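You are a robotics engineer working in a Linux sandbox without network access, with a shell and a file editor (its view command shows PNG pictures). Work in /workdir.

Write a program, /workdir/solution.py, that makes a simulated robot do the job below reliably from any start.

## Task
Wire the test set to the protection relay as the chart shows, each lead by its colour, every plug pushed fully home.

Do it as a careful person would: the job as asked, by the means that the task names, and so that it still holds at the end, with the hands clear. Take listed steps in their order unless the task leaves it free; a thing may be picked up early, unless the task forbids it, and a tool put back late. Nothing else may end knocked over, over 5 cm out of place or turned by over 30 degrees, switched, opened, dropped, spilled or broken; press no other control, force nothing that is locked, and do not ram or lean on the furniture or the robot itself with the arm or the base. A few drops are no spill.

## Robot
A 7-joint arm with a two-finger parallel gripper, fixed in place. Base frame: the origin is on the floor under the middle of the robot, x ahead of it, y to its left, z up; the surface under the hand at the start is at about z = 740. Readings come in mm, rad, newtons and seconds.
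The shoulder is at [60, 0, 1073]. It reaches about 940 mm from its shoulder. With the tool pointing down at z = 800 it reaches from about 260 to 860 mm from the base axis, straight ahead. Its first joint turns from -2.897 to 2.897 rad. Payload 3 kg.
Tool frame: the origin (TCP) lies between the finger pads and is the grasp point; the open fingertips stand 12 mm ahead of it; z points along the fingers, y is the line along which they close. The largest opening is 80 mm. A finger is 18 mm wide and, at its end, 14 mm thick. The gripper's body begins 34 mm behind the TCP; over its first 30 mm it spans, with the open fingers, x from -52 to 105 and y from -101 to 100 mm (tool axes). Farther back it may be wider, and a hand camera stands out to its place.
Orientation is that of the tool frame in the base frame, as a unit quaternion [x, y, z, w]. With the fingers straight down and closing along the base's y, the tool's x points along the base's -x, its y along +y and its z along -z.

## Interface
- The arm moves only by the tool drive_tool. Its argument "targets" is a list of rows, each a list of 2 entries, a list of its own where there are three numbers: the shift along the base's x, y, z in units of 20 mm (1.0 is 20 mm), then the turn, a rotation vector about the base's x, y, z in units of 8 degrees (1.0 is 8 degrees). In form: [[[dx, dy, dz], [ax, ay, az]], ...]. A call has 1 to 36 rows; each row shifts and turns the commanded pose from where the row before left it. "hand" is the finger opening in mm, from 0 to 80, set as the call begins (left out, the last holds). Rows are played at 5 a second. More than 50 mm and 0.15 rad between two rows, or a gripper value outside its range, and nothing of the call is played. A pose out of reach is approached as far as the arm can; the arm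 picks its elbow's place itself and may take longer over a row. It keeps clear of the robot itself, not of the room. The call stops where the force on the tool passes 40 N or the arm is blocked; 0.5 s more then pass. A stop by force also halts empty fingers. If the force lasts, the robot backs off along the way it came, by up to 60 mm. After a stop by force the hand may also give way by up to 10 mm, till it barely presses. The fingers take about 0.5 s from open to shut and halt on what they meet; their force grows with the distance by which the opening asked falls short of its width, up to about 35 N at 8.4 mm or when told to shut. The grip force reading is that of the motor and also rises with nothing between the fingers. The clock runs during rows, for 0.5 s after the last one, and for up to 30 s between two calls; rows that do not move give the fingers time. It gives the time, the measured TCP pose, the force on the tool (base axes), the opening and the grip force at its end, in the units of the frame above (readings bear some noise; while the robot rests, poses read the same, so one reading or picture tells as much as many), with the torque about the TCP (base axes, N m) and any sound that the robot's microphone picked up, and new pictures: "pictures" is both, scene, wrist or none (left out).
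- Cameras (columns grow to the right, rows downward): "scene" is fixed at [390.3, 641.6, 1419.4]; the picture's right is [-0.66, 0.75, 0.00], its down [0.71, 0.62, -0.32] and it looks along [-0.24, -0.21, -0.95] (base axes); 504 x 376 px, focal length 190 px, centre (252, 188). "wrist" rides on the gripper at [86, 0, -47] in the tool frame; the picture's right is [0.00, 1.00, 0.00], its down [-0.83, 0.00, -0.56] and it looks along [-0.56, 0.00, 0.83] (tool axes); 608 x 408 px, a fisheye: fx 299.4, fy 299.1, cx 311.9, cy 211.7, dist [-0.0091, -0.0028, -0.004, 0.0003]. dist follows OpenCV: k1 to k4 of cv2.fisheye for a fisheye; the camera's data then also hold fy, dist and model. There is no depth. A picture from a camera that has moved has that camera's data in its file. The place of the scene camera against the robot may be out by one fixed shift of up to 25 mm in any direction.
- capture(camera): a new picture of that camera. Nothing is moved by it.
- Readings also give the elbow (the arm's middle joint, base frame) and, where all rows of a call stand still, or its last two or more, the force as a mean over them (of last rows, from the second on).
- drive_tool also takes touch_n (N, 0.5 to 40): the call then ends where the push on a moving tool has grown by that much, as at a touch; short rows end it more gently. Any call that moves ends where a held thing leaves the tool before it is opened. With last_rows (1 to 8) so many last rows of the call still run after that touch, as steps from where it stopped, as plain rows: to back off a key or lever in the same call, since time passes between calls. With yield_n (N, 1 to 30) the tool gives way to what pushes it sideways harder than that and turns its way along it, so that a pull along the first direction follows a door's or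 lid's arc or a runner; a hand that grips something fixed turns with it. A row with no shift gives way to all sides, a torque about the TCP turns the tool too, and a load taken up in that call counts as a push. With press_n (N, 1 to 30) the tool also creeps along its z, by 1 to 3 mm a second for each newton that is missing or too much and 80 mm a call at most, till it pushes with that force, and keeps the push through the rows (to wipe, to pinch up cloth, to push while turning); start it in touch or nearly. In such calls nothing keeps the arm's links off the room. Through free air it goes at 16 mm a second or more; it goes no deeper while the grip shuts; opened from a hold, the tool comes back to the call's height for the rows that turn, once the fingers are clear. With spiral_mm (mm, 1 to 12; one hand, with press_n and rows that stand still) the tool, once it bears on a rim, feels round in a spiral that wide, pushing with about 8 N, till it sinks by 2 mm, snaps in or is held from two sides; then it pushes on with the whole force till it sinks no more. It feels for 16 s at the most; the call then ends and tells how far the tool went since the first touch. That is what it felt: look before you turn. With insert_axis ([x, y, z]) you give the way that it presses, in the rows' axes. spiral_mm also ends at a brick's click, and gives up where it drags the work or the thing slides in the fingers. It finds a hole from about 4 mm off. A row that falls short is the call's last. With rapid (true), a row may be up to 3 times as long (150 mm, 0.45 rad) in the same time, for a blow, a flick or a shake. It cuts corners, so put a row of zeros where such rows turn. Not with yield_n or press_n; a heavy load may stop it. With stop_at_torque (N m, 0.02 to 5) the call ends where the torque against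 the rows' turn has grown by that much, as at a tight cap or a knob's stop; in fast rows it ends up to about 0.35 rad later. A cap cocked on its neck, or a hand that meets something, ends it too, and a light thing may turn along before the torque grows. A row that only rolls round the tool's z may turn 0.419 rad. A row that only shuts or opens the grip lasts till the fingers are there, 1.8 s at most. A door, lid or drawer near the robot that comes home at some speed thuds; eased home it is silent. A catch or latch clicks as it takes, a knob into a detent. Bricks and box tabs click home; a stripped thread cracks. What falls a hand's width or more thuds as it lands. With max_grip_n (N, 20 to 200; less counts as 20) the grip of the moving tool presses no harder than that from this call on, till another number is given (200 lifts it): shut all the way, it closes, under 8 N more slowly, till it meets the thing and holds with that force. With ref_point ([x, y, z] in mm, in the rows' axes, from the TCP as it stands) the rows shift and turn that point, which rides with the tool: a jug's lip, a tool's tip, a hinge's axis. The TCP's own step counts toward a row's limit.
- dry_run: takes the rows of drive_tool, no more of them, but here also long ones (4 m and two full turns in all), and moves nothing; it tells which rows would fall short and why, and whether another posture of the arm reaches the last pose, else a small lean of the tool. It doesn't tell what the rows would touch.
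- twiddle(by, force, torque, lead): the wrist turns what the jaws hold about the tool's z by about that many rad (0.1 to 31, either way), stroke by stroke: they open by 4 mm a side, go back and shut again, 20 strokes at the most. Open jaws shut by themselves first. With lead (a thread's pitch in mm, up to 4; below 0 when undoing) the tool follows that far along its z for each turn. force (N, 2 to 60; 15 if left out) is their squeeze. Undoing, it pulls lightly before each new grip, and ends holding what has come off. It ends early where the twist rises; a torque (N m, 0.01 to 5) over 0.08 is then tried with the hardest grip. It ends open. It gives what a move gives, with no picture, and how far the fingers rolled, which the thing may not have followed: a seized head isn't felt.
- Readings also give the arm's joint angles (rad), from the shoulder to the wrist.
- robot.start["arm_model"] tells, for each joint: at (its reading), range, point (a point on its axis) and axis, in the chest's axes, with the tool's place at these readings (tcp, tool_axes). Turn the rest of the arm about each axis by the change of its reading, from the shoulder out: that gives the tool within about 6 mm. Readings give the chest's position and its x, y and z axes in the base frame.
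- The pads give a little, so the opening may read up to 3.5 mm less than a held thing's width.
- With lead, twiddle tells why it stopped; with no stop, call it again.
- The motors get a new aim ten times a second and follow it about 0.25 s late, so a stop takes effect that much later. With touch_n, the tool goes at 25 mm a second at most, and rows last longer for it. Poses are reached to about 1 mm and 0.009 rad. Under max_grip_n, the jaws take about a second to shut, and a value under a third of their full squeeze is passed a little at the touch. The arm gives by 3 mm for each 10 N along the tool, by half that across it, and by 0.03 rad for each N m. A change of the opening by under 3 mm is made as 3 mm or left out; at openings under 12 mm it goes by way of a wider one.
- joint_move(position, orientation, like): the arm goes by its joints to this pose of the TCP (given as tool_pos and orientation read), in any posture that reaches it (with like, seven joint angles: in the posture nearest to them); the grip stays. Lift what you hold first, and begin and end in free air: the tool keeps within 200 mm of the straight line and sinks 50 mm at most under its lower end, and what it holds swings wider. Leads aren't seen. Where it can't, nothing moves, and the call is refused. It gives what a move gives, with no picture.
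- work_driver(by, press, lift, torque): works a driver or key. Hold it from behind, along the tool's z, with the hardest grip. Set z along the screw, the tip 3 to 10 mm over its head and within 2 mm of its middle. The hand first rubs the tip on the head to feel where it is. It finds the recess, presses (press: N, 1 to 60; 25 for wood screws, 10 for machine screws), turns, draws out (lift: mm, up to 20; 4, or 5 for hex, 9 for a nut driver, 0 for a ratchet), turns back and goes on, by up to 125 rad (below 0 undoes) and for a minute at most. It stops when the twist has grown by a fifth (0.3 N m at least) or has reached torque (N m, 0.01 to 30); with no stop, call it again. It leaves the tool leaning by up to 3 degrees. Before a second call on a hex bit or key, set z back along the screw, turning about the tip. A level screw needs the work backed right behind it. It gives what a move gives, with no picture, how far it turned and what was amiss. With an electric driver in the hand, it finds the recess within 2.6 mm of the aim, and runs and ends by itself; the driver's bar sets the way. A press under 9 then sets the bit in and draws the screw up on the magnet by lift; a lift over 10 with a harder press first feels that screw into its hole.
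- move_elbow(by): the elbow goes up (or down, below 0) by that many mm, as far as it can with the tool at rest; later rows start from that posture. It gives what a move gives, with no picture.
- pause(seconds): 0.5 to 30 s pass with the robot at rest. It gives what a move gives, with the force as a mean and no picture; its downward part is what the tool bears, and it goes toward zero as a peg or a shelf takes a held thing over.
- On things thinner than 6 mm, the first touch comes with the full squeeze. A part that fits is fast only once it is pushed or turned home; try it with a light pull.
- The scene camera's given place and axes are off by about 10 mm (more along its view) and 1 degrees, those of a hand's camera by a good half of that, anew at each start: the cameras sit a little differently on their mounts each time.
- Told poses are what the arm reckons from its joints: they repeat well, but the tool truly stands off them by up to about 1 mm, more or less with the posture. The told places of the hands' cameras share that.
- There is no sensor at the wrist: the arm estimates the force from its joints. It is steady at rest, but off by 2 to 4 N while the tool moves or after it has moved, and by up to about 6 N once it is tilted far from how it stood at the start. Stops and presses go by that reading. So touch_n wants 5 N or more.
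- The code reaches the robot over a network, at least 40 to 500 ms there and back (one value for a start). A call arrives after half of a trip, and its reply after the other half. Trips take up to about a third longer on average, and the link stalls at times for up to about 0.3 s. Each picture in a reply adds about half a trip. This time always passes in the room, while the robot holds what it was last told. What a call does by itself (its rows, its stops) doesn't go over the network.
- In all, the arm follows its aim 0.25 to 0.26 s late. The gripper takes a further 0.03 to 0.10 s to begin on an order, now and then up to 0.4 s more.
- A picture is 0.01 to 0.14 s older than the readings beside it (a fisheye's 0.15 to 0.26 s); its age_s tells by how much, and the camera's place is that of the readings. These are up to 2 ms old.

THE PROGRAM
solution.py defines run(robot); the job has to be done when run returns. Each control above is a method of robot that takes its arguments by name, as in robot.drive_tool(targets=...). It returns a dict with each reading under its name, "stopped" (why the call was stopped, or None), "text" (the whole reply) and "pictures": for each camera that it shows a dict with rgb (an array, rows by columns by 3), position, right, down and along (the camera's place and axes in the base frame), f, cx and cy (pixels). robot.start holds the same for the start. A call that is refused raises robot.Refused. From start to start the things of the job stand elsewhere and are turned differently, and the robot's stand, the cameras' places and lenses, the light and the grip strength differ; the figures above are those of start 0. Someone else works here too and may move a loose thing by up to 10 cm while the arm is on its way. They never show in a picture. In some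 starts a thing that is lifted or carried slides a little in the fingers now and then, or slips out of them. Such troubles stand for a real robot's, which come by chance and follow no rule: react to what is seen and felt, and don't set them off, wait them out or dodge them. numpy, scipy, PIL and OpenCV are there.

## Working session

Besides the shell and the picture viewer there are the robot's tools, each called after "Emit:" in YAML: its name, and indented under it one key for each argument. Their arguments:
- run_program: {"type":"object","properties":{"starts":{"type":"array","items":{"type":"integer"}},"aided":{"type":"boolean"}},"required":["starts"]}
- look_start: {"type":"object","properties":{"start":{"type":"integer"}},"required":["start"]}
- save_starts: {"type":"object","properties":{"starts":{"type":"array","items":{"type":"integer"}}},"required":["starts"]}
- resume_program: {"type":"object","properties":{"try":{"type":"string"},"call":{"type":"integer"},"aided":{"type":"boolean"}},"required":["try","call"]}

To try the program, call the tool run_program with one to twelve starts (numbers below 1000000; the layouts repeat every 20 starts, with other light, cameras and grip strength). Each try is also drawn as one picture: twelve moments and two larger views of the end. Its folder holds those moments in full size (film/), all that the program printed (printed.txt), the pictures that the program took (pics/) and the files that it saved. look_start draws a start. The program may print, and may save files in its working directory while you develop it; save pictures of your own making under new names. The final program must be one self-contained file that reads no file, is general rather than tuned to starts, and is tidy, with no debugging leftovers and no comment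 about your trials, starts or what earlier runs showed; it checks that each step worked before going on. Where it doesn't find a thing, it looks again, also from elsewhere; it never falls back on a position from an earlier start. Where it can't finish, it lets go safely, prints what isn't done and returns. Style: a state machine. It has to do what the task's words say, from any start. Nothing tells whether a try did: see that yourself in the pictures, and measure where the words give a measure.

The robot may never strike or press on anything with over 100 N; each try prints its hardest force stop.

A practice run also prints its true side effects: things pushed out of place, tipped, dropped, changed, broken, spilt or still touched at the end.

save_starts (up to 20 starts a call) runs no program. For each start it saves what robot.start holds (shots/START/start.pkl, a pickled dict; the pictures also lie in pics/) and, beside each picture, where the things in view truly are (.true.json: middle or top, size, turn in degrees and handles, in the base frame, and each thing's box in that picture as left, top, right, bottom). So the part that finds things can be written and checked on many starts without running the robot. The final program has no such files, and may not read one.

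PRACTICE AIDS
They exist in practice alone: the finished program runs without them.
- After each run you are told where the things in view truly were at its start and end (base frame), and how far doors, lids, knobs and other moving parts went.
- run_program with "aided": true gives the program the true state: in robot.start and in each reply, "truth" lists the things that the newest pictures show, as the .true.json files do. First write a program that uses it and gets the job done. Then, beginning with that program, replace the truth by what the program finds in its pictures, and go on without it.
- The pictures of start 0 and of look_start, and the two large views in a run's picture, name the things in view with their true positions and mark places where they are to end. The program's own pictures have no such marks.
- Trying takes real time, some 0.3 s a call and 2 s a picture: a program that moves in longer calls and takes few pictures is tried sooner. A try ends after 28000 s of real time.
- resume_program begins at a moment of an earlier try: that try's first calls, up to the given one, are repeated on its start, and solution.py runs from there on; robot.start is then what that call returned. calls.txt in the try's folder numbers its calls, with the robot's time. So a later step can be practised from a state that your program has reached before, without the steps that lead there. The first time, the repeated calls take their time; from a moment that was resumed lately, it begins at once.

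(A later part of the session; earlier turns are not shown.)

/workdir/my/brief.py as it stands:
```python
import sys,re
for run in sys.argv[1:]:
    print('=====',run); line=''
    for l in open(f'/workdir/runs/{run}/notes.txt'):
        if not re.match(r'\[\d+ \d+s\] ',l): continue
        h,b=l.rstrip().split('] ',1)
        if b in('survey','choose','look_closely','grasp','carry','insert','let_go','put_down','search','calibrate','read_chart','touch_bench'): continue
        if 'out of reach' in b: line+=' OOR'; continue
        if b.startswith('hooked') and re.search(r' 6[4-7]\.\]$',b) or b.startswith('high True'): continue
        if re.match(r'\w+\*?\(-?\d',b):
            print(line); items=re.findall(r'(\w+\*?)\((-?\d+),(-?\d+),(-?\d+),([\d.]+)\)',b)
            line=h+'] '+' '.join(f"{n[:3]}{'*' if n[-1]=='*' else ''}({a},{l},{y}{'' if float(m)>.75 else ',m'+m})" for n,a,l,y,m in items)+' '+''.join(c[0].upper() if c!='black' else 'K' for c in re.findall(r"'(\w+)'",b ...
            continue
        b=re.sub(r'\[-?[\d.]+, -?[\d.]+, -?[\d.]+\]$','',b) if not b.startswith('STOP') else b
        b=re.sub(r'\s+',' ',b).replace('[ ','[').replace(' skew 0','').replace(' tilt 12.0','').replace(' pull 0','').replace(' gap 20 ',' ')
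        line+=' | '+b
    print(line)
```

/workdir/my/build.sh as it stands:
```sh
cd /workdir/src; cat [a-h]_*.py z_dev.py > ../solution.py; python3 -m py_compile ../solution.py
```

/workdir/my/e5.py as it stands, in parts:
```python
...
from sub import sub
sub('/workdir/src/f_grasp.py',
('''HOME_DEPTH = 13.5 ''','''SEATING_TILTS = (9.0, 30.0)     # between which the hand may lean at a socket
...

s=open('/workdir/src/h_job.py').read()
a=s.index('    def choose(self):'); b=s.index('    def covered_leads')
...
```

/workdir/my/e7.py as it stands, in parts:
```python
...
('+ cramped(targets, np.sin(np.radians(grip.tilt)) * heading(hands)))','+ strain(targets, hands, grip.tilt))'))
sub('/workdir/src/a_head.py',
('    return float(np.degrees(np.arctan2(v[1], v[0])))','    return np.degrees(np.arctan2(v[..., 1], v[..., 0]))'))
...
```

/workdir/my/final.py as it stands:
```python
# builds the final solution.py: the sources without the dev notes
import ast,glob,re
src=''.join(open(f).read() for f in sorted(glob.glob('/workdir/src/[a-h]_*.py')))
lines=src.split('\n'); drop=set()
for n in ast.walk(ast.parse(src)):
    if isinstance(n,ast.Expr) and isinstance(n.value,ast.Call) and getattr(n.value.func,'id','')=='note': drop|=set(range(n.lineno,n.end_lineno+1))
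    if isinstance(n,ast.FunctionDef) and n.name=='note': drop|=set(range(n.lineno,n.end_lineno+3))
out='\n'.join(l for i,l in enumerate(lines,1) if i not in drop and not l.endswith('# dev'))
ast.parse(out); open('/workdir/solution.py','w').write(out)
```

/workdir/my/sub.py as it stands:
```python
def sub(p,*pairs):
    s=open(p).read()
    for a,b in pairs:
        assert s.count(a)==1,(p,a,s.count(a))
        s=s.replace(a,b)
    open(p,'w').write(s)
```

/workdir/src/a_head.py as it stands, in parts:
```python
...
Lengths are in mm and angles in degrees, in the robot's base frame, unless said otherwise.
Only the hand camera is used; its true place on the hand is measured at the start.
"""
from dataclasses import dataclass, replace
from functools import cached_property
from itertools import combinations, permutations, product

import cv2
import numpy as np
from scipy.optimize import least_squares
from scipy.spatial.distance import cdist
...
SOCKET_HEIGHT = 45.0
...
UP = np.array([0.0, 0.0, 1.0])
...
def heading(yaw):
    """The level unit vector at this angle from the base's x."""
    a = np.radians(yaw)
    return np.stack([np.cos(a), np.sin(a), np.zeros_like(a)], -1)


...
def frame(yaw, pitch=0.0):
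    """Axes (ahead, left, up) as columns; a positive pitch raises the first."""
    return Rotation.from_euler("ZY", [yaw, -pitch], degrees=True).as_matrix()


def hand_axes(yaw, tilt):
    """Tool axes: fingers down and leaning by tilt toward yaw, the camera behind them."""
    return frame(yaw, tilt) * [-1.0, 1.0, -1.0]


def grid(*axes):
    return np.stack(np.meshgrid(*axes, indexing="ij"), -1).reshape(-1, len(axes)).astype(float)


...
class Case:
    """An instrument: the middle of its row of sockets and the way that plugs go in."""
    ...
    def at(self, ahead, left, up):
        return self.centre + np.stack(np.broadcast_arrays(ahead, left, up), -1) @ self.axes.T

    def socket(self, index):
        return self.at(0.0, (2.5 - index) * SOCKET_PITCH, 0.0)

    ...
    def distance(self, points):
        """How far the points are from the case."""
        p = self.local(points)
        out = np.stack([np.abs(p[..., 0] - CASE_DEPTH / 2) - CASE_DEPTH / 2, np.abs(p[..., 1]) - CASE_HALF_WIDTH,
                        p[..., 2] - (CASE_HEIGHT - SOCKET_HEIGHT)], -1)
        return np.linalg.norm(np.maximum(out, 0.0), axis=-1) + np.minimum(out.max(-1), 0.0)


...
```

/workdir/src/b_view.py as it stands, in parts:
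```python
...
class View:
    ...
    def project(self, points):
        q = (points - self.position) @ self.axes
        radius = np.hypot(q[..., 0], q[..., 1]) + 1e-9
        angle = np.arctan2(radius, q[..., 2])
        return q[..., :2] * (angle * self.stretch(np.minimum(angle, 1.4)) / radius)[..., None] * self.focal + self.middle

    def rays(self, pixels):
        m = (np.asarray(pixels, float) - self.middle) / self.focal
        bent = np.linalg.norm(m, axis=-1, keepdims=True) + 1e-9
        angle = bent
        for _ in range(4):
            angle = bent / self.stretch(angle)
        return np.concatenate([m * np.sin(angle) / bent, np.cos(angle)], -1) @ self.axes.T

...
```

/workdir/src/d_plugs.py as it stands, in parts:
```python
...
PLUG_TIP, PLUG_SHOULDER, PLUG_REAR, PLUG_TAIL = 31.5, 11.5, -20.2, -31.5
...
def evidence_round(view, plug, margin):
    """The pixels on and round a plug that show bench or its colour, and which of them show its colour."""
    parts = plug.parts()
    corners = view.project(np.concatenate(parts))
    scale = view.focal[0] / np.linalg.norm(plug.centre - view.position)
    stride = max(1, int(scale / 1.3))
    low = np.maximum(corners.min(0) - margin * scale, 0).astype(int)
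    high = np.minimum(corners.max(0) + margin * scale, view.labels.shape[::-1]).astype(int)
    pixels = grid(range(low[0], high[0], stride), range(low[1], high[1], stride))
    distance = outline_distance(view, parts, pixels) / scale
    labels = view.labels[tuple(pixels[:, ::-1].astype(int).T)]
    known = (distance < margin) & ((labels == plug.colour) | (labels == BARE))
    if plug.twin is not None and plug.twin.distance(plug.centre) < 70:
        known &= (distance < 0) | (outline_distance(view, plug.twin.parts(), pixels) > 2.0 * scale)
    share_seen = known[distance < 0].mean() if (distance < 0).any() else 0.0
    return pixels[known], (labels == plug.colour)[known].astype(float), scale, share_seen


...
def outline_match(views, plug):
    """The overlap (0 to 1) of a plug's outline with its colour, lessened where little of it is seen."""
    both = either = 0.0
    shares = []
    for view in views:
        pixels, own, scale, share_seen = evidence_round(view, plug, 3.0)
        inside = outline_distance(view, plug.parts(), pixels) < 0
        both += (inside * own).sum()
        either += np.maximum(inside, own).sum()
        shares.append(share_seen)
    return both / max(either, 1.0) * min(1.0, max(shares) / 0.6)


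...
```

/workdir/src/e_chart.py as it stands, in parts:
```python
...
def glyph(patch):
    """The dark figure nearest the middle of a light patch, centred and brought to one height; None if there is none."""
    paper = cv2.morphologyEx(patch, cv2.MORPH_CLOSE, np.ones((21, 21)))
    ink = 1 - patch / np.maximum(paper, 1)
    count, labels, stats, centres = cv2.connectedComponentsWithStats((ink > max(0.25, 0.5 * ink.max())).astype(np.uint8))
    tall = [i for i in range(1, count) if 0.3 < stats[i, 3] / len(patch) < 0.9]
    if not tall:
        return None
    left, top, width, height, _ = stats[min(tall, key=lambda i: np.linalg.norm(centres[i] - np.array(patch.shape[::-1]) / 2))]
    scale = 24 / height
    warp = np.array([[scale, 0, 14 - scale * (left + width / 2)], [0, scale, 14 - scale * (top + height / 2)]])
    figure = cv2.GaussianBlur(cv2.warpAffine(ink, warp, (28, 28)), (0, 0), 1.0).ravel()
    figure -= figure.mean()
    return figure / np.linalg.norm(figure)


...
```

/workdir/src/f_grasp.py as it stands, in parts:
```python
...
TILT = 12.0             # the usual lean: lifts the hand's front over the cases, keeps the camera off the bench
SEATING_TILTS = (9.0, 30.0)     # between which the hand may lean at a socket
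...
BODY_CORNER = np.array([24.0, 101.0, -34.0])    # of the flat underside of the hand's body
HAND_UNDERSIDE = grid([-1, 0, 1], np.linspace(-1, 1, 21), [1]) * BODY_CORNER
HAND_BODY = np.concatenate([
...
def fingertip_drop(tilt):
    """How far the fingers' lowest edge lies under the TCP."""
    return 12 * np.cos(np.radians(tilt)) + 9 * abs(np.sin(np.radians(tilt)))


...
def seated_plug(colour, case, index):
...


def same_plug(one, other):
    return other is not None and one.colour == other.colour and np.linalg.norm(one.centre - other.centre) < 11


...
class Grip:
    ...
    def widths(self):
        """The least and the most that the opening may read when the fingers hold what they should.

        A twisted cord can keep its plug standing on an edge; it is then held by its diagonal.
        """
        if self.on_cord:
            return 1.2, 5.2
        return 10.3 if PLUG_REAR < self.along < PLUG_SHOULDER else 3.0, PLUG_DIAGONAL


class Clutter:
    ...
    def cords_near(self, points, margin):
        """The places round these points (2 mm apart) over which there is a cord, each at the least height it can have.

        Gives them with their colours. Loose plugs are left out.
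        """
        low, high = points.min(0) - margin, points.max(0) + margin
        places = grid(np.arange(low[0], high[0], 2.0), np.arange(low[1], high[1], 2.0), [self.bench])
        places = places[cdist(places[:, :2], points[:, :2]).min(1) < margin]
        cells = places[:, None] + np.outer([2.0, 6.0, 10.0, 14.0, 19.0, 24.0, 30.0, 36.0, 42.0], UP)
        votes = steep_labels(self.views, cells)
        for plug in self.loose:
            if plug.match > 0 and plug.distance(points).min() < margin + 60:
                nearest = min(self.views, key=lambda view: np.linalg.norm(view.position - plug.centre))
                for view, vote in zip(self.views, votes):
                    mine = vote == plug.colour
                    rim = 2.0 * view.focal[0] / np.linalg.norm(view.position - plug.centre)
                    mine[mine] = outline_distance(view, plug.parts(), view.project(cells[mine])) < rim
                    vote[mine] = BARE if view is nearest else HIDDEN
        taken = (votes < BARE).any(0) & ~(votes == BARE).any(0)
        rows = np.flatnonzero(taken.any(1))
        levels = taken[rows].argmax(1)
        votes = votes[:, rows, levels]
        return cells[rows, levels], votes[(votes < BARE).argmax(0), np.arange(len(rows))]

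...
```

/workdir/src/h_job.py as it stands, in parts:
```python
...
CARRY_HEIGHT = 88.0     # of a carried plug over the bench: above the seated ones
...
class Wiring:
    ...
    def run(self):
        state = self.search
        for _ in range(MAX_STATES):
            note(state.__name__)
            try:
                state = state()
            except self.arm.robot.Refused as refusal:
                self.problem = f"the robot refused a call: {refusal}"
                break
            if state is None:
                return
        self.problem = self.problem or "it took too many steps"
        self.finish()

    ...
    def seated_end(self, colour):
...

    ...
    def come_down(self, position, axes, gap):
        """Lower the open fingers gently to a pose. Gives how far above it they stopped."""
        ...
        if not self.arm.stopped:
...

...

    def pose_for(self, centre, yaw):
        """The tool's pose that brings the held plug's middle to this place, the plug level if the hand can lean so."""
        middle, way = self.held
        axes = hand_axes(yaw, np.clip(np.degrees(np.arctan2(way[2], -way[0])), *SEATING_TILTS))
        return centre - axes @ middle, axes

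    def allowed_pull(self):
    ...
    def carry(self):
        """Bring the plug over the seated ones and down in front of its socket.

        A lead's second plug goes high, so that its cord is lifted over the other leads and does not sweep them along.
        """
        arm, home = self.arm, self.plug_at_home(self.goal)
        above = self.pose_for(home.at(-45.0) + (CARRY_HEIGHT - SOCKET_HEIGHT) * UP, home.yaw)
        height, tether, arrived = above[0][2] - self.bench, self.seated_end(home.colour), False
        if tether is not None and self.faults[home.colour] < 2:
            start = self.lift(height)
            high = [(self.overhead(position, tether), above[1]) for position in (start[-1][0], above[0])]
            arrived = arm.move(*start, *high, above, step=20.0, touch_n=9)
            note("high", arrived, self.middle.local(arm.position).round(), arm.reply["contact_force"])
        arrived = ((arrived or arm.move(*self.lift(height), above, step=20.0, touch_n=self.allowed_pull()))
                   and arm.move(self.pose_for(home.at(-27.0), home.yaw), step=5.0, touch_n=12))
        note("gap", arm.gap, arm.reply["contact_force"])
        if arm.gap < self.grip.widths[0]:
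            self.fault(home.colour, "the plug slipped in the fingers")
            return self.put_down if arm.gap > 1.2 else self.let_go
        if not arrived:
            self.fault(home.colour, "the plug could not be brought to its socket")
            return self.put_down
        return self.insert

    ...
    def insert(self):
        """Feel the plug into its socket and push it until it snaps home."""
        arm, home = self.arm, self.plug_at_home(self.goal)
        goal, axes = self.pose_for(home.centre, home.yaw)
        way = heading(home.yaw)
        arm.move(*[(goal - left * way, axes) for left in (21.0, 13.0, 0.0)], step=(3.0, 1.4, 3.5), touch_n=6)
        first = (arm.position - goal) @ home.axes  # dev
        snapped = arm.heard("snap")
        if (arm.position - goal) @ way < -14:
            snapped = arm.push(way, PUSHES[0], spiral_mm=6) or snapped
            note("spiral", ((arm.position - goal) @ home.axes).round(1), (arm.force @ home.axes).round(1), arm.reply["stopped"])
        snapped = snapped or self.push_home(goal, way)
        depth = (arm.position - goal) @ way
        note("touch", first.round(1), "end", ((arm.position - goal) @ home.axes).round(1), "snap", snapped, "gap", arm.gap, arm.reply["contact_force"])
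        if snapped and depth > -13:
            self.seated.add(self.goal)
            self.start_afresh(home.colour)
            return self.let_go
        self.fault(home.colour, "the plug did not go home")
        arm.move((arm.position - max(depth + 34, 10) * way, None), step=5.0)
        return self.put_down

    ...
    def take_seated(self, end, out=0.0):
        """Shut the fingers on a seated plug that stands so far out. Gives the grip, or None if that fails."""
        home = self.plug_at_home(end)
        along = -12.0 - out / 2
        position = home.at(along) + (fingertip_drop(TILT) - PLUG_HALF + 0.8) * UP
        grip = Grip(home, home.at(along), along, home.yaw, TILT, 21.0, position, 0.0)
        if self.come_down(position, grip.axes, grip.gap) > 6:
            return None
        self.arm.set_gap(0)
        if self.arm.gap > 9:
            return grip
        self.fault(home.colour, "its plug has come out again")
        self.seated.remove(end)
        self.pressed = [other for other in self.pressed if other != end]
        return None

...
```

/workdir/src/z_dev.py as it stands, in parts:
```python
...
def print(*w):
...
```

```bash
cd /workdir && python3 my/brief.py 021_start89 | grep -v "^\[" | grep -E "white \(|pulled|hang" | sed 's/| swing[^|]*//g' | cut -c1-520; echo; python3 my/brief.py 021_start99 | grep -v "^\[" | grep -E "!!" | sed 's/| swing[^|]*//g'| cut -c1-420; python3 my/brief.py 021_start76 021_start77 021_start73| grep -v "^\[" | grep -E "!! (red|white|green)" | sed 's/| swing[^|]*//g; s/stopped in row[^|]*//'| cut -c1-480
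```

```text
     | ['white', 'black', 'yellow', 'blue', 'green'] [1.6 0. 2. 0. 2.4] [[3, 0], [3, 1], [4, 2], [5, 0]] | white (5, 0) [-36.1 61.8 -37.9] yaw 3 pitch 0 match 0.88 along -13.0 cost 0.5 | short 0.9 gap 20.2  | shut 11.5 | gap 11.5  | force 17.0 | touch [-10.2 0.2 -0.5] end [-0.8 0. -0.1] snap True gap 11.5 
     | white (5, 1) [-80.2 -39.2 -37.8] yaw -55 pitch -0 match 0.89 along -7.0 skew 25 tilt 20.0 gap 30 cost 12.8 | short 0.5 gap 29.9  | shut 11.5 | high False [-86. -32. 108.]  | gap 11.5  | !! white lead: the plug could not be brought to its socket | to [-100. -50. -39.] 0 | left [1. -2. 27.] 11.2 
     | white (5, 1) [-85.7 -62.9 -37.6] yaw -27 pitch -0 match 0.90 along -10.0 cost 0.6 | short 0.3 gap 19.8  | shut 11.5 | high False [-95. -56. 103.]  | gap 11.5  | !! white lead: the plug could not be brought to its socket | to [-100. -60. -39.] 0 | left [1. -2. 27.] 11.5 
     | white (5, 1) [-87.3 -68.7 -38. ] yaw -22 pitch 0 match 0.89 along -1.0 skew -8 gap 23 cost 1.6 | short 6.1 gap 23.4  | !! white lead: the hand met something on its way down
     | white (5, 1) [-87.4 -74.6 -38.3] yaw -31 pitch 1 match 0.91 along -46.5 skew -11 tilt 16.0 gap 18 cost 18.0 | short 0.5 gap 18.0  | shut 2.2 | to [-160. -10. -43.] -52 | left [-1. -1. 14.] 2.2  | hooked [1. -1.5 -4.8] [-80. -11. 140.] stopped in row 7: the force on the tool changed by as much as was aske
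     | white (5, 1) [-90.1 -50.7 -36.9] yaw -29 pitch -5 match 0.90 along -10.0 skew 8 gap 29 cost 0.8 | short 0.9 gap 29.2  | shut 11.5 | gap 11.5  | !! white lead: the plug could not be brought to its socket | to [-110. -50. -39.] 0 | left [2. -2. 26.] 11.5 
     | white (5, 1) [-98.6 -60. -36.8] yaw -10 pitch 0 match 0.90 along -1.0 gap 26 cost 6.7 pull 39 | short 0.8 gap 25.6  | shut 11.5 | gap 11.5  | !! white lead: the plug could not be brought to its socket | to [-110. -80. -39.] 0 | left [2. -2. 25.] 11.5  | hooked [1.2 -1.2 -4.3] [-79. -84. 106.] stopped in row 4: the force on the tool changed by as much as was aske
     | unplug | !! white lead: it is taken up and laid out anew | TXT heard: pop | pulled True 11.5 | lay_out | hang True [-170. 41. 496.] [1.4 0.1 -1.3] | gap 11.5  | force 23.0 | touch [-9.7 0. 0.1] end [1.2 -0.1 0.3] snap True gap 11.5 
     | white (5, 1) [-275.1 -145.8 -37.4] yaw -75 pitch 0 match 0.89 along -10.0 cost 0.9 | short 0.4 gap 20.2  | shut 11.5 | gap 11.5  | spiral [-5.6 -0.1 -1.1] [-1. -1.6 -0.9] stopped in row 9: it sank and bears again, or is held from two sides; the commanded pose is now the measured one | force 23.0 | touch [-15.3 0. -0.8] end [-0.2 -0. -1.6] snap True gap 11.5 

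 | [-0.23 -3.54 -6.17 -0.45 0.39 -0.14] 0.12343341610586336 | !! chart: red to 1, yellow to 3, blue to 5, black to 2, green to 6, white to 4 | bench seen 738.1 felt 740.1 
     | ['red', 'green', 'black', 'yellow', 'blue'] [2. 0.4 3.6 2.7 3.8] [[0, 5], [4, 2]] | red (0, 1) [-108.9 -36.9 -39.9] yaw -5 pitch 0 match 0.90 along -10.0 cost 0.2 | short 1.6 gap 20.5  | shut 11.7 | gap 0.0  | !! red lead: the plug slipped in the fingers
     | ['green'] [0.] [] | green (4, 1) [-107. -232.8 -39.3] yaw 11 pitch 2 match 0.89 along 21.0 skew -25 gap 31 cost 13.8 | short 0.6 gap 30.8  | shut 18.5 | !! green lead: the fingers shut to 18 mm, not on the lead alone
     | green (4, 0) [-87.6 -153.8 -39.2] yaw 25 pitch -0 match 0.83 along -36.5 skew 12 tilt 16.0 cost 10.2 | short 0.7 gap 19.6  | shut 5.2 | !! green lead: the fingers shut to 5 mm, not on the lead alone
     | green (4, 0) [-139.6 -175.9 -41.1] yaw 56 pitch -1 match 0.91 along -10.0 gap 26 cost 0.7 | short 0.9 gap 25.9  | shut 11.7 | gap 11.7  | spiral [2.6 0.6 -0.1] [-3.5 0.3 0.4] stopped in row 9: it sank and bears again, or is held from two sides; the commanded pose is now the measured one | touch [-17.8 -0.1 0.2] end [2.6 0.6 -0.1] snap True gap 11.7  | relocate | top 1.0 | 0 [-0. 0.5 0. ] 0.0 | top 0.99 | 1 [0.
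     | ['red', 'black', 'yellow', 'green'] [0. 0.6 3.7 0. ] [[3, 0]] | red (0, 0) [-199.1 36.7 -36.9] yaw -58 pitch 2 match 0.75 along -13.0 skew 25 gap 31 cost 5.5 | short 0.9 gap 30.7  | shut 16.9 | gap 12.0  | TXT heard: thud | spiral [-11.6 -0.4 3.5] [-0.7 1.2 1.4] | touch [-16.3 0.3 -0.3] end [-10.9 0.2 2.9] snap False gap 11.8  | !! red lead: the plug did not go home | to [-180. 80. -39.] 0 | left [-0. 0. 24.] 12.0  
     | ['red', 'yellow', 'green'] [5.1 0.5 0. ] [] | red (0, 0) [-17.3 282.7 -36.2] yaw 32 pitch -8 match 0.87 along -5.0 skew -45 tilt 20.0 gap 44 cost 12.2 | short 13.6 gap 43.9  | !! red lead: the hand met something on its way down
     | !! white lead: there is no room for the hand at its plug
     | white (5, 1) [-117.4 92.2 -37.6] yaw 13 pitch 1 match 0.87 along -13.0 cost 2.4 pull 38 | short 2.6 gap 19.8  | shut 11.6 | high False [-166. 79. 111.]  | gap 11.6  | !! white lead: the plug could not be brought to its socket | to [-130. 70. -39.] 0 | left [1. -5. 26.] 11.6 
     | white (5, 0) [-64.1 92.1 -37.2] yaw 57 pitch 1 match 0.86 along -13.0 skew -8 tilt 20.0 gap 22 cost 4.2 | short 1.5 gap 21.8  | shut 11.6 | gap 11.6  | spiral [-10.1 -0.6 -3.4] [1.5 -0.7 -2.2] | HARD stops so far: 1, the hardest at 54 N insert {'press_n': 30.0, 'insert_axis': [0.7000472729440308, 0.7140965030327664, 0.0], 'pictures': 'wrist'} stopped in row 9: the force on the tool passed its limit at 54 N (the readings are from after the stop); the commanded pose is n
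     | green (4, 0) [-85.2 -281. -41.2] yaw 7 pitch -1 match 0.88 along -10.0 cost 0.7 | short 1.7 gap 20.5  | shut 11.6 | gap 11.6  | spiral [-10.6 -0.9 -2.8] [-1.6 -0.5 -1.3] | touch [-17.3 0.7 0.1] end [-9.5 -0.7 -2.2] snap False gap 11.6  | !! green lead: the plug did not go home | to [-100. -280. -39.] 0 | left [1. 0. 25.] 11.6 
```

```bash
cd /workdir && for f in runs/0{19,21}*/notes.txt; do echo -n "$(echo $f | cut -d/ -f2) "; grep -E "\] [01] \[" $f | tail -2 | sed 's/^[^]]*\] //' | tr '\n' ' '; echo -n " relocs $(grep -c '\] relocate' $f)  out: "; grep -E "\] \([0-5], [01]\) " $f | awk '{print $5}' | sort -n | sed -n '1p;$p' | tr '\n' ' '; grep -c pressed $f; done; python3 - <<'E'
import sys; sys.path.insert(0,'my')
from sub import sub
sub('src/f_grasp.py',
('HAND_UNDERSIDE = grid([-1, 0, 1], np.linspace(-1, 1, 21), [1]) * BODY_CORNER','HAND_UNDERSIDE = grid(np.linspace(-1, 1, 9), np.linspace(-1, 1, 21), [1]) * BODY_CORNER'),
('''def same_plug(one, other):''','''def seating_axes(home, tilt, middle, cases):
    """Tool axes at a socket, rolled about the plug where the hand's wide body would else meet a case that stands forward.

    middle: the plug's middle in the tool's frame.
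    """
    def room(axes):
        return min(3.5, *(case.distance(home.centre + (HAND_UNDERSIDE - middle) @ axes.T).min() for case in cases))

    rolls = Rotation.from_rotvec(np.outer((0, -3, 3, -6, 6, -9, 9), heading(home.yaw)), degrees=True)
    return max(rolls.as_matrix() @ hand_axes(home.yaw, tilt), key=room)


def same_plug(one, other):'''),
('''            return 1.2, 5.2
''','''            return 1.2, 5.2 if self.along < PLUG_TAIL - 10 else 8.0
'''))
sub('src/h_job.py',
('''    def pose_for(self, centre, yaw):
        """The tool's pose that brings the held plug's middle to this place, the plug level if the hand can lean so."""
        middle, way = self.held
        axes = hand_axes(yaw, np.clip(np.degrees(np.arctan2(way[2], -way[0])), *SEATING_TILTS))
        return centre - axes @ middle, axes
''','''    def pose_for(self, home, out=0.0, up=0.0):
        """The tool's pose that brings the held plug so far out from and over its home, level if the hand can lean so."""
        middle, way = self.held
        tilt = np.clip(np.degrees(np.arctan2(way[2], -way[0])), *SEATING_TILTS)
        axes = seating_axes(home, tilt, middle, self.cases)
        return home.at(-out) + up * UP - axes @ middle, axes
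'''),
('self.pose_for(home.at(-45.0) + (CARRY_HEIGHT - SOCKET_HEIGHT) * UP, home.yaw)','self.pose_for(home, 45.0, CARRY_HEIGHT - SOCKET_HEIGHT)'),
('self.pose_for(home.at(-27.0), home.yaw)','self.pose_for(home, 27.0)'),
('self.pose_for(home.centre, home.yaw)','self.pose_for(home)'),
('''        if self.come_down(position, grip.axes, grip.gap) > 6:
            return None
''','''        middle = (home.centre - position) @ grip.axes
        axes = seating_axes(home, TILT, middle, self.cases)
        if self.come_down(home.centre - axes @ middle, axes, grip.gap) > 6:
            return None
'''))
E
sh my/build.sh; cd my; python3 - <<'E'
from lib import *
for off in (0,-10,-15,-20,-29,-40):
    cases=[Case(np.array([600.,140,785]),0.),Case(np.array([600.+off,-145,785]),0.)]
    out=[]
    for idx in (5,4,0):
        home=seated_plug(5,cases[0],idx)
        for tilt,along in ((12,-10),(12,-13),(12,-7),(12,-4),(12,-1),(20,-10),(9,-10)):
            ax=hand_axes(0,tilt); p=home.at(along); p=p+ax[:,2]*(fingertip_drop(tilt)+0.8-6)/ax[2,2]
            m=(home.centre-p)@ax; a=seating_axes(home,tilt,m,cases)
            und=grid(np.linspace(-24,24,49),np.linspace(-101,101,41),[-34])
            out.append(f"{np.degrees(np.arcsin(a[2,1])):.0f}/{min(c.distance(home.centre+(und-m)@a.T).min() for c in cases):.1f}")
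        out.append('|')
    print(off,*out)
E
```

```text
019_start63 0 [0. 0. 0.] 0.0 1 [ 0.5 -0.5  0. ] -0.1  relocs 2  out: -0.6 1.6 1
019_start65 0 [0. 0. 0.] 0.0 1 [0.  0.5 0. ] -0.6  relocs 1  out: -1.4 0.9 0
019_start66 0 [0.5 0.5 0. ] -0.1 1 [-0.5 -1.   0. ] 0.0  relocs 1  out: -1.8 1.1 0
019_start67  relocs 0  out: 0
019_start68 0 [0. 0. 0.] 0.0 1 [0.5 0.  0. ] 0.0  relocs 1  out: -0.6 0.4 0
019_start69 0 [0. 0. 0.] 0.1 1 [0. 0. 0.] 0.0  relocs 1  out: -2.4 0.0 0
019_start70 0 [0. 0. 0.] 0.0 1 [0. 0. 0.] 0.0  relocs 1  out: -0.7 -0.1 0
019_start71 0 [-0.  -0.5  0. ] 0.0 1 [0. 0. 0.] 0.0  relocs 1  out: -0.4 0.3 0
019_start72 0 [0.  0.5 0. ] -0.1 1 [0. 0. 0.] 0.0  relocs 1  out: -1.3 0.3 0
019_start74 0 [0. 0. 0.] 0.0 1 [-0.5 -0.   0. ] 0.0  relocs 1  out: -1.1 -0.2 0
019_start75 0 [-1.   0.5  0. ] -0.1 1 [-0.5 -0.   0. ] 0.1  relocs 1  out: -2.2 -0.4 0
019_start79  relocs 0  out: 0
021_start60 0 [-0.5 -0.   0. ] 0.1 1 [ 0.5 -0.5  0. ] 0.0  relocs 1  out: -1.6 0.4 0
021_start61 0 [0. 0. 0.] 0.0 1 [0.5 0.  0. ] 0.0  relocs 1  out: 0.2 1.4 0
021_start62 0 [0.5 0.  0. ] 0.1 1 [0. 0. 0.] 0.0  relocs 1  out: -0.7 0.4 0
021_start64 0 [0. 0. 0.] 0.1 1 [ 0.5 -0.   0. ] 0.1  relocs 1  out: -1.2 -0.0 0
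021_start73 1 [3.6 1.8 0. ] -1.5 1 [3.6 1.3 0. ] -1.5  relocs 2  out: -1.1 1.6 1
021_start76 0 [0. 0. 0.] 0.0 1 [-0.5  0.   0. ] 0.0  relocs 1  out: -1.0 -0.0 0
021_start77 0 [0.  0.5 0. ] 0.0 1 [-0.5  0.5  0. ] 0.1  relocs 1  out: -1.1 1.0 0
021_start78 0 [-0.5  1.   0. ] -0.1 1 [0. 0. 0.] 0.0  relocs 1  out: -1.4 1.5 0
021_start87 0 [0. 0. 0.] -0.1 1 [-0.   0.5  0. ] 0.0  relocs 1  out: -0.3 1.0 0
021_start89 0 [ 0.5 -0.5  0. ] 0.1 1 [0.  0.5 0. ] -0.1  relocs 1  out: -1.0 1.0 0
021_start92 0 [0. 0. 0.] -0.1 1 [0. 0. 0.] 0.1  relocs 1  out: -0.7 0.9 0
021_start99 0 [-0.   0.5  0. ] 0.0 1 [0.5 0.  0. ] 0.0  relocs 1  out: -1.6 1.0 0
0 0/9.0 0/12.0 0/6.1 0/3.3 0/1.7 0/16.5 0/6.4 | 0/9.0 0/12.0 0/6.1 0/3.3 0/1.7 0/16.5 0/6.4 | 0/9.0 0/12.0 0/6.1 0/3.3 0/1.7 0/16.5 0/6.4 |
-10 -3/4.7 -3/5.4 -3/4.1 -3/2.9 0/-0.3 0/7.3 -3/3.2 | -3/6.7 -3/7.3 -3/5.9 -3/2.9 0/-0.3 0/7.3 -3/5.2 | 0/9.0 0/12.0 0/6.1 0/3.3 0/1.7 0/16.5 0/6.4 |
-15 -3/3.6 -3/4.3 -3/3.0 -6/2.9 -3/-0.1 0/4.4 -6/5.7 | -3/5.7 -3/6.3 -3/5.1 -3/2.9 -3/-0.1 0/4.4 -3/4.5 | 0/9.0 0/12.0 0/6.1 0/3.3 0/1.7 0/16.5 0/6.4 |
-20 -6/5.9 -3/3.2 -6/5.3 -6/2.9 -3/-0.1 -3/5.8 -6/5.0 | -3/4.7 -3/5.3 -3/4.1 -3/2.9 -3/-0.1 -3/7.7 -3/3.7 | 0/9.0 0/12.0 0/6.1 0/3.3 0/1.7 0/16.5 0/6.4 |
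-29 -6/4.1 -6/4.7 -6/3.5 -6/2.9 -3/-0.8 -3/2.7 -6/3.6 | -6/8.5 -6/9.1 -6/5.9 -6/2.9 -3/-0.1 -3/4.7 -6/6.4 | 0/9.0 0/12.0 0/6.1 0/3.3 0/1.7 0/16.5 0/6.4 |
-40 -9/5.5 -9/6.1 -9/4.9 -9/2.9 -6/-0.1 -9/5.8 -9/5.6 | -6/6.4 -6/7.0 -6/5.9 -6/2.9 -3/-0.1 -6/6.7 -6/6.4 | 0/9.0 0/12.0 0/6.1 0/3.3 0/1.7 0/16.5 0/6.4 |
```

```bash
cd /workdir && cp -r src my/src_v9 && python3 my/final.py && python3 - <<'E'
import ast,re,collections
src=open('solution.py').read(); t=ast.parse(src)
words=collections.Counter(re.findall(r'[A-Za-z_]\w*',src))
for n in ast.walk(t):
    names=[]
    if isinstance(n,(ast.FunctionDef,ast.ClassDef)): names=[n.name]
    if isinstance(n,(ast.Import,ast.ImportFrom)): names=[a.asname or a.name for a in n.names]
    for x in names:
        if words[x]<2: print('unused',x)
for n in t.body:
    if isinstance(n,ast.Assign):
        for x in ast.walk(n.targets[0]):
            if isinstance(x,ast.Name) and words[x.id]<2: print('unused const',x.id)
import builtins
glob={x.id for n in t.body if isinstance(n,ast.Assign) for x in ast.walk(n) if isinstance(x,ast.Name) and isinstance(x.ctx,ast.Store)}|{n.name for n in t.body if isinstance(n,(ast.FunctionDef,ast.ClassDef))}|{a.asname or a.name for n in t.body if isinstance(n,(ast.Import,ast.ImportFrom)) for a in n.names}|set(dir(builtins))
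tops=[n for n in t.body if isinstance(n,ast.FunctionDef)]+[m for n in t.body if isinstance(n,ast.ClassDef) for m in n.body if isinstance(m,ast.FunctionDef)]
for f in tops:
    st={x.id for x in ast.walk(f) if isinstance(x,ast.Name) and isinstance(x.ctx,ast.Store)}|{a.arg for x in ast.walk(f) if isinstance(x,ast.arguments) for a in x.args+x.kwonlyargs+[y for y in (x.vararg,x.kwarg) if y]}|{x.name for x in ast.walk(f) if isinstance(x,(ast.FunctionDef,ast.ExceptHandler)) and x is not f and x.name}
    ld={x.id for x in ast.walk(f) if isinstance(x,ast.Name) and isinstance(x.ctx,ast.Load)}
    if st-ld-{'_','self'}: print(f.name,'unused',st-ld-{'_','self'})
    if ld-st-glob: print(f.name,'UNDEFINED',ld-st-glob)
attrs_s={x.attr for x in ast.walk(t) if isinstance(x,ast.Attribute) and isinstance(x.ctx,ast.Store)}; attrs_l={x.attr for x in ast.walk(t) if isinstance(x,ast.Attribute) and isinstance(x.ctx,ast.Load)}
print('attrs never read',attrs_s-attrs_l)
print(len(src.split('\n')),'lines; longest',max(map(len,src.split('\n'))), sum(len(l)>125 for l in src.split('\n')))
print([i for i,m in enumerate(re.finditer(r'\n{4,}',src))], re.findall(r'[^\n]\n\n# -----.*',src))
E
grep -n -i -E "note\(|dev|trial|debug|start[0-9 ]|truth|open\(|pickle" solution.py; awk 'length>125{print FILENAME": "FNR": "$0}' solution.py; grep -n "#" solution.py | cut -c1-170
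```

```text
outline_match unused {'scale'}
glyph unused {'labels'}
attrs never read set()
1784 lines; longest 132 5
[0, 1] [')\n\n# ---------------------------------------------------------------- the hand camera', 'e\n\n# ---------------------------------------------------------------- finding plugs and cords', 'd\n\n# ---------------------------------------------------------------- reading the chart', ')\n\n# ---------------------------------------------------------------- the arm']
1315:        start = bearing(self.arm.position)
1600:            start = self.lift(height)
solution.py: 293:     offsets = [np.linalg.norm(pixel - view.project(case.socket(i))) * np.linalg.norm(case.socket(i) - view.position) / view.focal[0]
solution.py: 673:     left, top, width, height, _ = stats[min(tall, key=lambda i: np.linalg.norm(centres[i] - np.array(patch.shape[::-1]) / 2))]
solution.py: 1015:             costs[i] += 0.08 * np.sum((np.abs(x + 8) < 18) & (np.abs(y) < 27)) + 0.06 * np.sum((np.abs(x) < 35) & (np.abs(y) < 8))
solution.py: 1267:         """Get the hand into free air from an awkward posture: straight up, leaning outward, or away from the robot's body."""
solution.py: 1301:         return self.seated_end(plug.colour) or next((p for p in self.loose if p.colour == plug.colour and p is not plug), None)
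16:# The leads, in the order of the test set's sockets and of the chart's rows.
19:# The two instruments have the same case, with a row of six sockets in its upright front.
29:# The free part of the bench, from the middle between the two rows of sockets.
32:RACK_CORNER = (-135.0, -415.0)      # (ahead, left) of the spare leads' rack, which the hand stays out of
37:# ---------------------------------------------------------------- geometry
103:# ---------------------------------------------------------------- the hand camera
172:# ---------------------------------------------------------------- finding the instruments
318:# ---------------------------------------------------------------- finding plugs and cords
320:BARE, HIDDEN, UNCLEAR = range(len(COLOURS), len(COLOURS) + 3)   # pixel labels beside the leads' colours
322:# A plug along its axis, from its middle: round shroud, chamfered square body, conical tail.
357:    twin: object = None     # the lead's other plug, whose colour is no evidence against this one
653:    # Black and white are not told next to a strong colour, so a gap in them proves nothing.
663:# ---------------------------------------------------------------- reading the chart
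731:# ---------------------------------------------------------------- choosing a grip
733:CAMERA_PLACE = np.array([86.3, 0.0, -47.3])     # in the tool's frame
734:WRIST_LENGTH = 207.0    # from the wrist's middle to the TCP
735:EASY_ROLLS = (-75.0, 160.0)     # of the hand's yaw against the arm's bearing
736:TILT = 12.0             # the usual lean: lifts the hand's front over the cases, keeps the camera off the bench
737:SEATING_TILTS = (9.0, 30.0)     # between which the hand may lean at a socket
738:HOME_DEPTH = 13.5       # from the panel to the middle of a plug that is fully home
740:WIDE_PLAY = 14.0        # the most by which the fingers open wider than what they take
741:BODY_CORNER = np.array([24.0, 101.0, -34.0])    # of the flat underside of the hand's body
802:    point: np.ndarray       # the place on the lead that comes between the fingers
803:    along: float            # how far that is along the lead from the plug's middle, toward its tip
807:    position: np.ndarray    # of the TCP
809:    direct: bool = False    # fit to put the plug in with
810:    pull_back: float = 0.0  # how far to draw the plug out from under cords before lifting it
838:        self.move_costs = 7.0 + 2.0 * np.minimum(moves, 5)      # of a grip that only serves to move a lead's plug
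1025:# ---------------------------------------------------------------- the order of the leads
1081:# ---------------------------------------------------------------- the arm
1179:# ---------------------------------------------------------------- the job
1185:CLEAR_HEIGHT = 110.0    # of the TCP over the bench, at which the fingers are above the cases
1186:CARRY_HEIGHT = 88.0     # of a carried plug over the bench: above the seated ones
1187:SWING_HEIGHT = 200.0    # of the TCP over the bench, from which on the arm may go by its joints
1188:HANG_HEIGHT = 540.0     # of a held plug over the bench, at which its lead hangs free
1189:PUSHES = (17.0, 23.0, 27.0, 30.0, 30.0)     # N
1202:        self.tops = []              # for each case a view of its top and its place at that time
1203:        self.located = False        # the cases were measured, and nothing has been touched since
1204:        self.sockets = {}           # (colour, case) -> socket index
1205:        self.seated = set()         # (colour, case)
1209:        self.patience = 8.0         # faults after which a lead is left until the others are done
1210:        self.failed = []            # places at which a grip came to nothing
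1211:        self.doubtful = []          # seated plugs that are to be pressed again
1212:        self.pressed = []           # those that have been
1216:        self.goal = None            # (colour, case) of the plug in work
1218:        self.held = None            # the held plug's middle and axis in the tool's frame
1234:    # ------------------------------------------------------------ looking
1310:    # ------------------------------------------------------------ getting to know the bench
1398:    # ------------------------------------------------------------ choosing the next plug
1464:        # A plug that has to be moved anyway is moved while both ends are free and no plug of its own is over it.
1503:    # ------------------------------------------------------------ handling a plug
1555:        # Heights are seen less well than places, so a plug that seems barely raised is taken to lie on the bench.
1731:    # ------------------------------------------------------------ the end
```

```bash
cd /workdir && python3 - <<'E'
import sys; sys.path.insert(0,'my')
from sub import sub
sub('src/a_head.py',('''Only the hand camera is used; its true place on the hand is measured at the start.
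''','''Only the hand camera is used; its true place on the hand is measured at the start.

The states (methods of Wiring):
    search -> calibrate -> read_chart -> touch_bench -> survey
    for each plug:  survey -> choose -> look_closely -> grasp -> carry -> insert -> let_go -> survey
    a plug that lies badly or does not go in:  put_down -> let_go -> survey
    a tangled lead:  unplug -> lay_out -> carry
    at the end:  relocate -> inspect -> press -> review -> finish
'''))
sub('src/c_cases.py',('''    offsets = [np.linalg.norm(pixel - view.project(case.socket(i))) * np.linalg.norm(case.socket(i) - view.position) / view.focal[0]
''','''    offsets = [np.linalg.norm(pixel - view.project(case.socket(i))) / view.scale_at(case.socket(i))
'''))
sub('src/b_view.py',('''    def rays(self, pixels):''','''    def scale_at(self, point):
        """Pixels to the mm at this point."""
        return self.focal[0] / np.linalg.norm(point - self.position)

    def rays(self, pixels):'''))
sub('src/d_plugs.py',('scale = view.focal[0] / np.linalg.norm(plug.centre - view.position)','scale = view.scale_at(plug.centre)'),
('pixels, own, scale, share_seen = evidence_round(view, plug, 3.0)','pixels, own, _, share_seen = evidence_round(view, plug, 3.0)'))
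sub('src/e_chart.py',('count, labels, stats, centres','count, _, stats, centres'),
('''    left, top, width, height, _ = stats[min(tall, key=lambda i: np.linalg.norm(centres[i] - np.array(patch.shape[::-1]) / 2))]
''','''    nearest = min(tall, key=lambda i: np.linalg.norm(centres[i] - np.array(patch.shape[::-1]) / 2))
    left, top, width, height, _ = stats[nearest]
'''))
sub('src/f_grasp.py',('rim = 2.0 * view.focal[0] / np.linalg.norm(view.position - plug.centre)','rim = 2.0 * view.scale_at(plug.centre)'),
('''            costs[i] += 0.08 * np.sum((np.abs(x + 8) < 18) & (np.abs(y) < 27)) + 0.06 * np.sum((np.abs(x) < 35) & (np.abs(y) < 8))
''','''            costs[i] += 0.08 * np.sum((np.abs(x + 8) < 18) & (np.abs(y) < 27))
            costs[i] += 0.06 * np.sum((np.abs(x) < 35) & (np.abs(y) < 8))
'''))
sub('src/h_job.py',('''straight up, leaning outward, or away from the robot's body."""''','''straight up, leaning outward, or away from the robot."""'''),
('''        return self.seated_end(plug.colour) or next((p for p in self.loose if p.colour == plug.colour and p is not plug), None)
''','''        loose = (other for other in self.loose if other.colour == plug.colour and other is not plug)
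        return self.seated_end(plug.colour) or next(loose, None)
'''),
('''            except self.arm.robot.Refused as refusal:
                self.problem = f"the robot refused a call: {refusal}"
''','''            except (self.arm.robot.Refused, ValueError, cv2.error) as error:
                self.problem = f"the step {state.__name__} failed: {error}"
'''))
s=open('my/final.py').read()
s=s.replace("ast.parse(out);","out=re.sub(r'\\n{4,}','\\n\\n\\n',re.sub(r'\\n+(# -----)',r'\\n\\n\\n\\1',out))\nast.parse(out);")
open('my/final.py','w').write(s)
E
rm -rf my/src_v9; cp -r src my/src_v9; python3 my/final.py && python3 -c "import solution" && cp solution.py my/final_v9.py && sed -n '/^# -* the job/,/------ looking/p' solution.py; tail -22 solution.py
```

```text
# ---------------------------------------------------------------- the job

TEST_SET, RELAY = 0, 1
CASE_NAMES = ("test set", "relay")
LEADS = range(len(COLOURS))
MAX_STATES = 700
CLEAR_HEIGHT = 110.0    # of the TCP over the bench, at which the fingers are above the cases
CARRY_HEIGHT = 88.0     # of a carried plug over the bench: above the seated ones
SWING_HEIGHT = 200.0    # of the TCP over the bench, from which on the arm may go by its joints
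HANG_HEIGHT = 540.0     # of a held plug over the bench, at which its lead hangs free
PUSHES = (17.0, 23.0, 27.0, 30.0, 30.0)     # N


class Wiring:
    """The state machine. Each state is a method that does one step, checks it and returns the next state."""

    def __init__(self, robot):
        self.arm = Arm(robot)
        self.mount = np.zeros(6)
        self.bench = BENCH_Z
        self.cases = None
        self.calibrations = 0
        self.socket_views = []
        self.tops = []              # for each case a view of its top and its place at that time
        self.located = False        # the cases were measured, and nothing has been touched since
        self.sockets = {}           # (colour, case) -> socket index
        self.seated = set()         # (colour, case)
        self.faults = [0.0] * len(COLOURS)
        self.moves = [0] * len(COLOURS)
        self.restarts = [0] * len(COLOURS)
        self.patience = 8.0         # faults after which a lead is left until the others are done
        self.failed = []            # places at which a grip came to nothing
        self.doubtful = []          # seated plugs that are to be pressed again
        self.pressed = []           # those that have been
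        self.views = []
        self.loose = []
        self.grip = None
        self.goal = None            # (colour, case) of the plug in work
        self.holding = False
        self.held = None            # the held plug's middle and axis in the tool's frame
        self.problem = None

    def run(self):
        state = self.search
        for _ in range(MAX_STATES):
            try:
                state = state()
            except (self.arm.robot.Refused, ValueError, cv2.error) as error:
                self.problem = f"the step {state.__name__} failed: {error}"
                break
            if state is None:
                return
        self.problem = self.problem or "it took too many steps"
        self.finish()

    # ------------------------------------------------------------ looking
        if any(self.open_ends(c) and self.faults[c] < self.patience for c in LEADS):
            self.failed = []
            return self.survey
        return self.finish

    def finish(self):
        """Leave the hand empty and clear of the work, and say what is not done."""
        if self.holding:
            self.put_down()
            self.let_go()
        self.rise(250.0)
        missing = [f"{name} lead at the {CASE_NAMES[which]}" for colour, name in enumerate(COLOURS)
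                   for which in (TEST_SET, RELAY) if (colour, which) not in self.seated]
        if missing:
            print("Not done:", "; ".join(missing) + (f" ({self.problem})" if self.problem else ""))
        else:
            print("All six leads are wired as the chart shows, every plug home.")
        return None


def run(robot):
    Wiring(robot).run()
```

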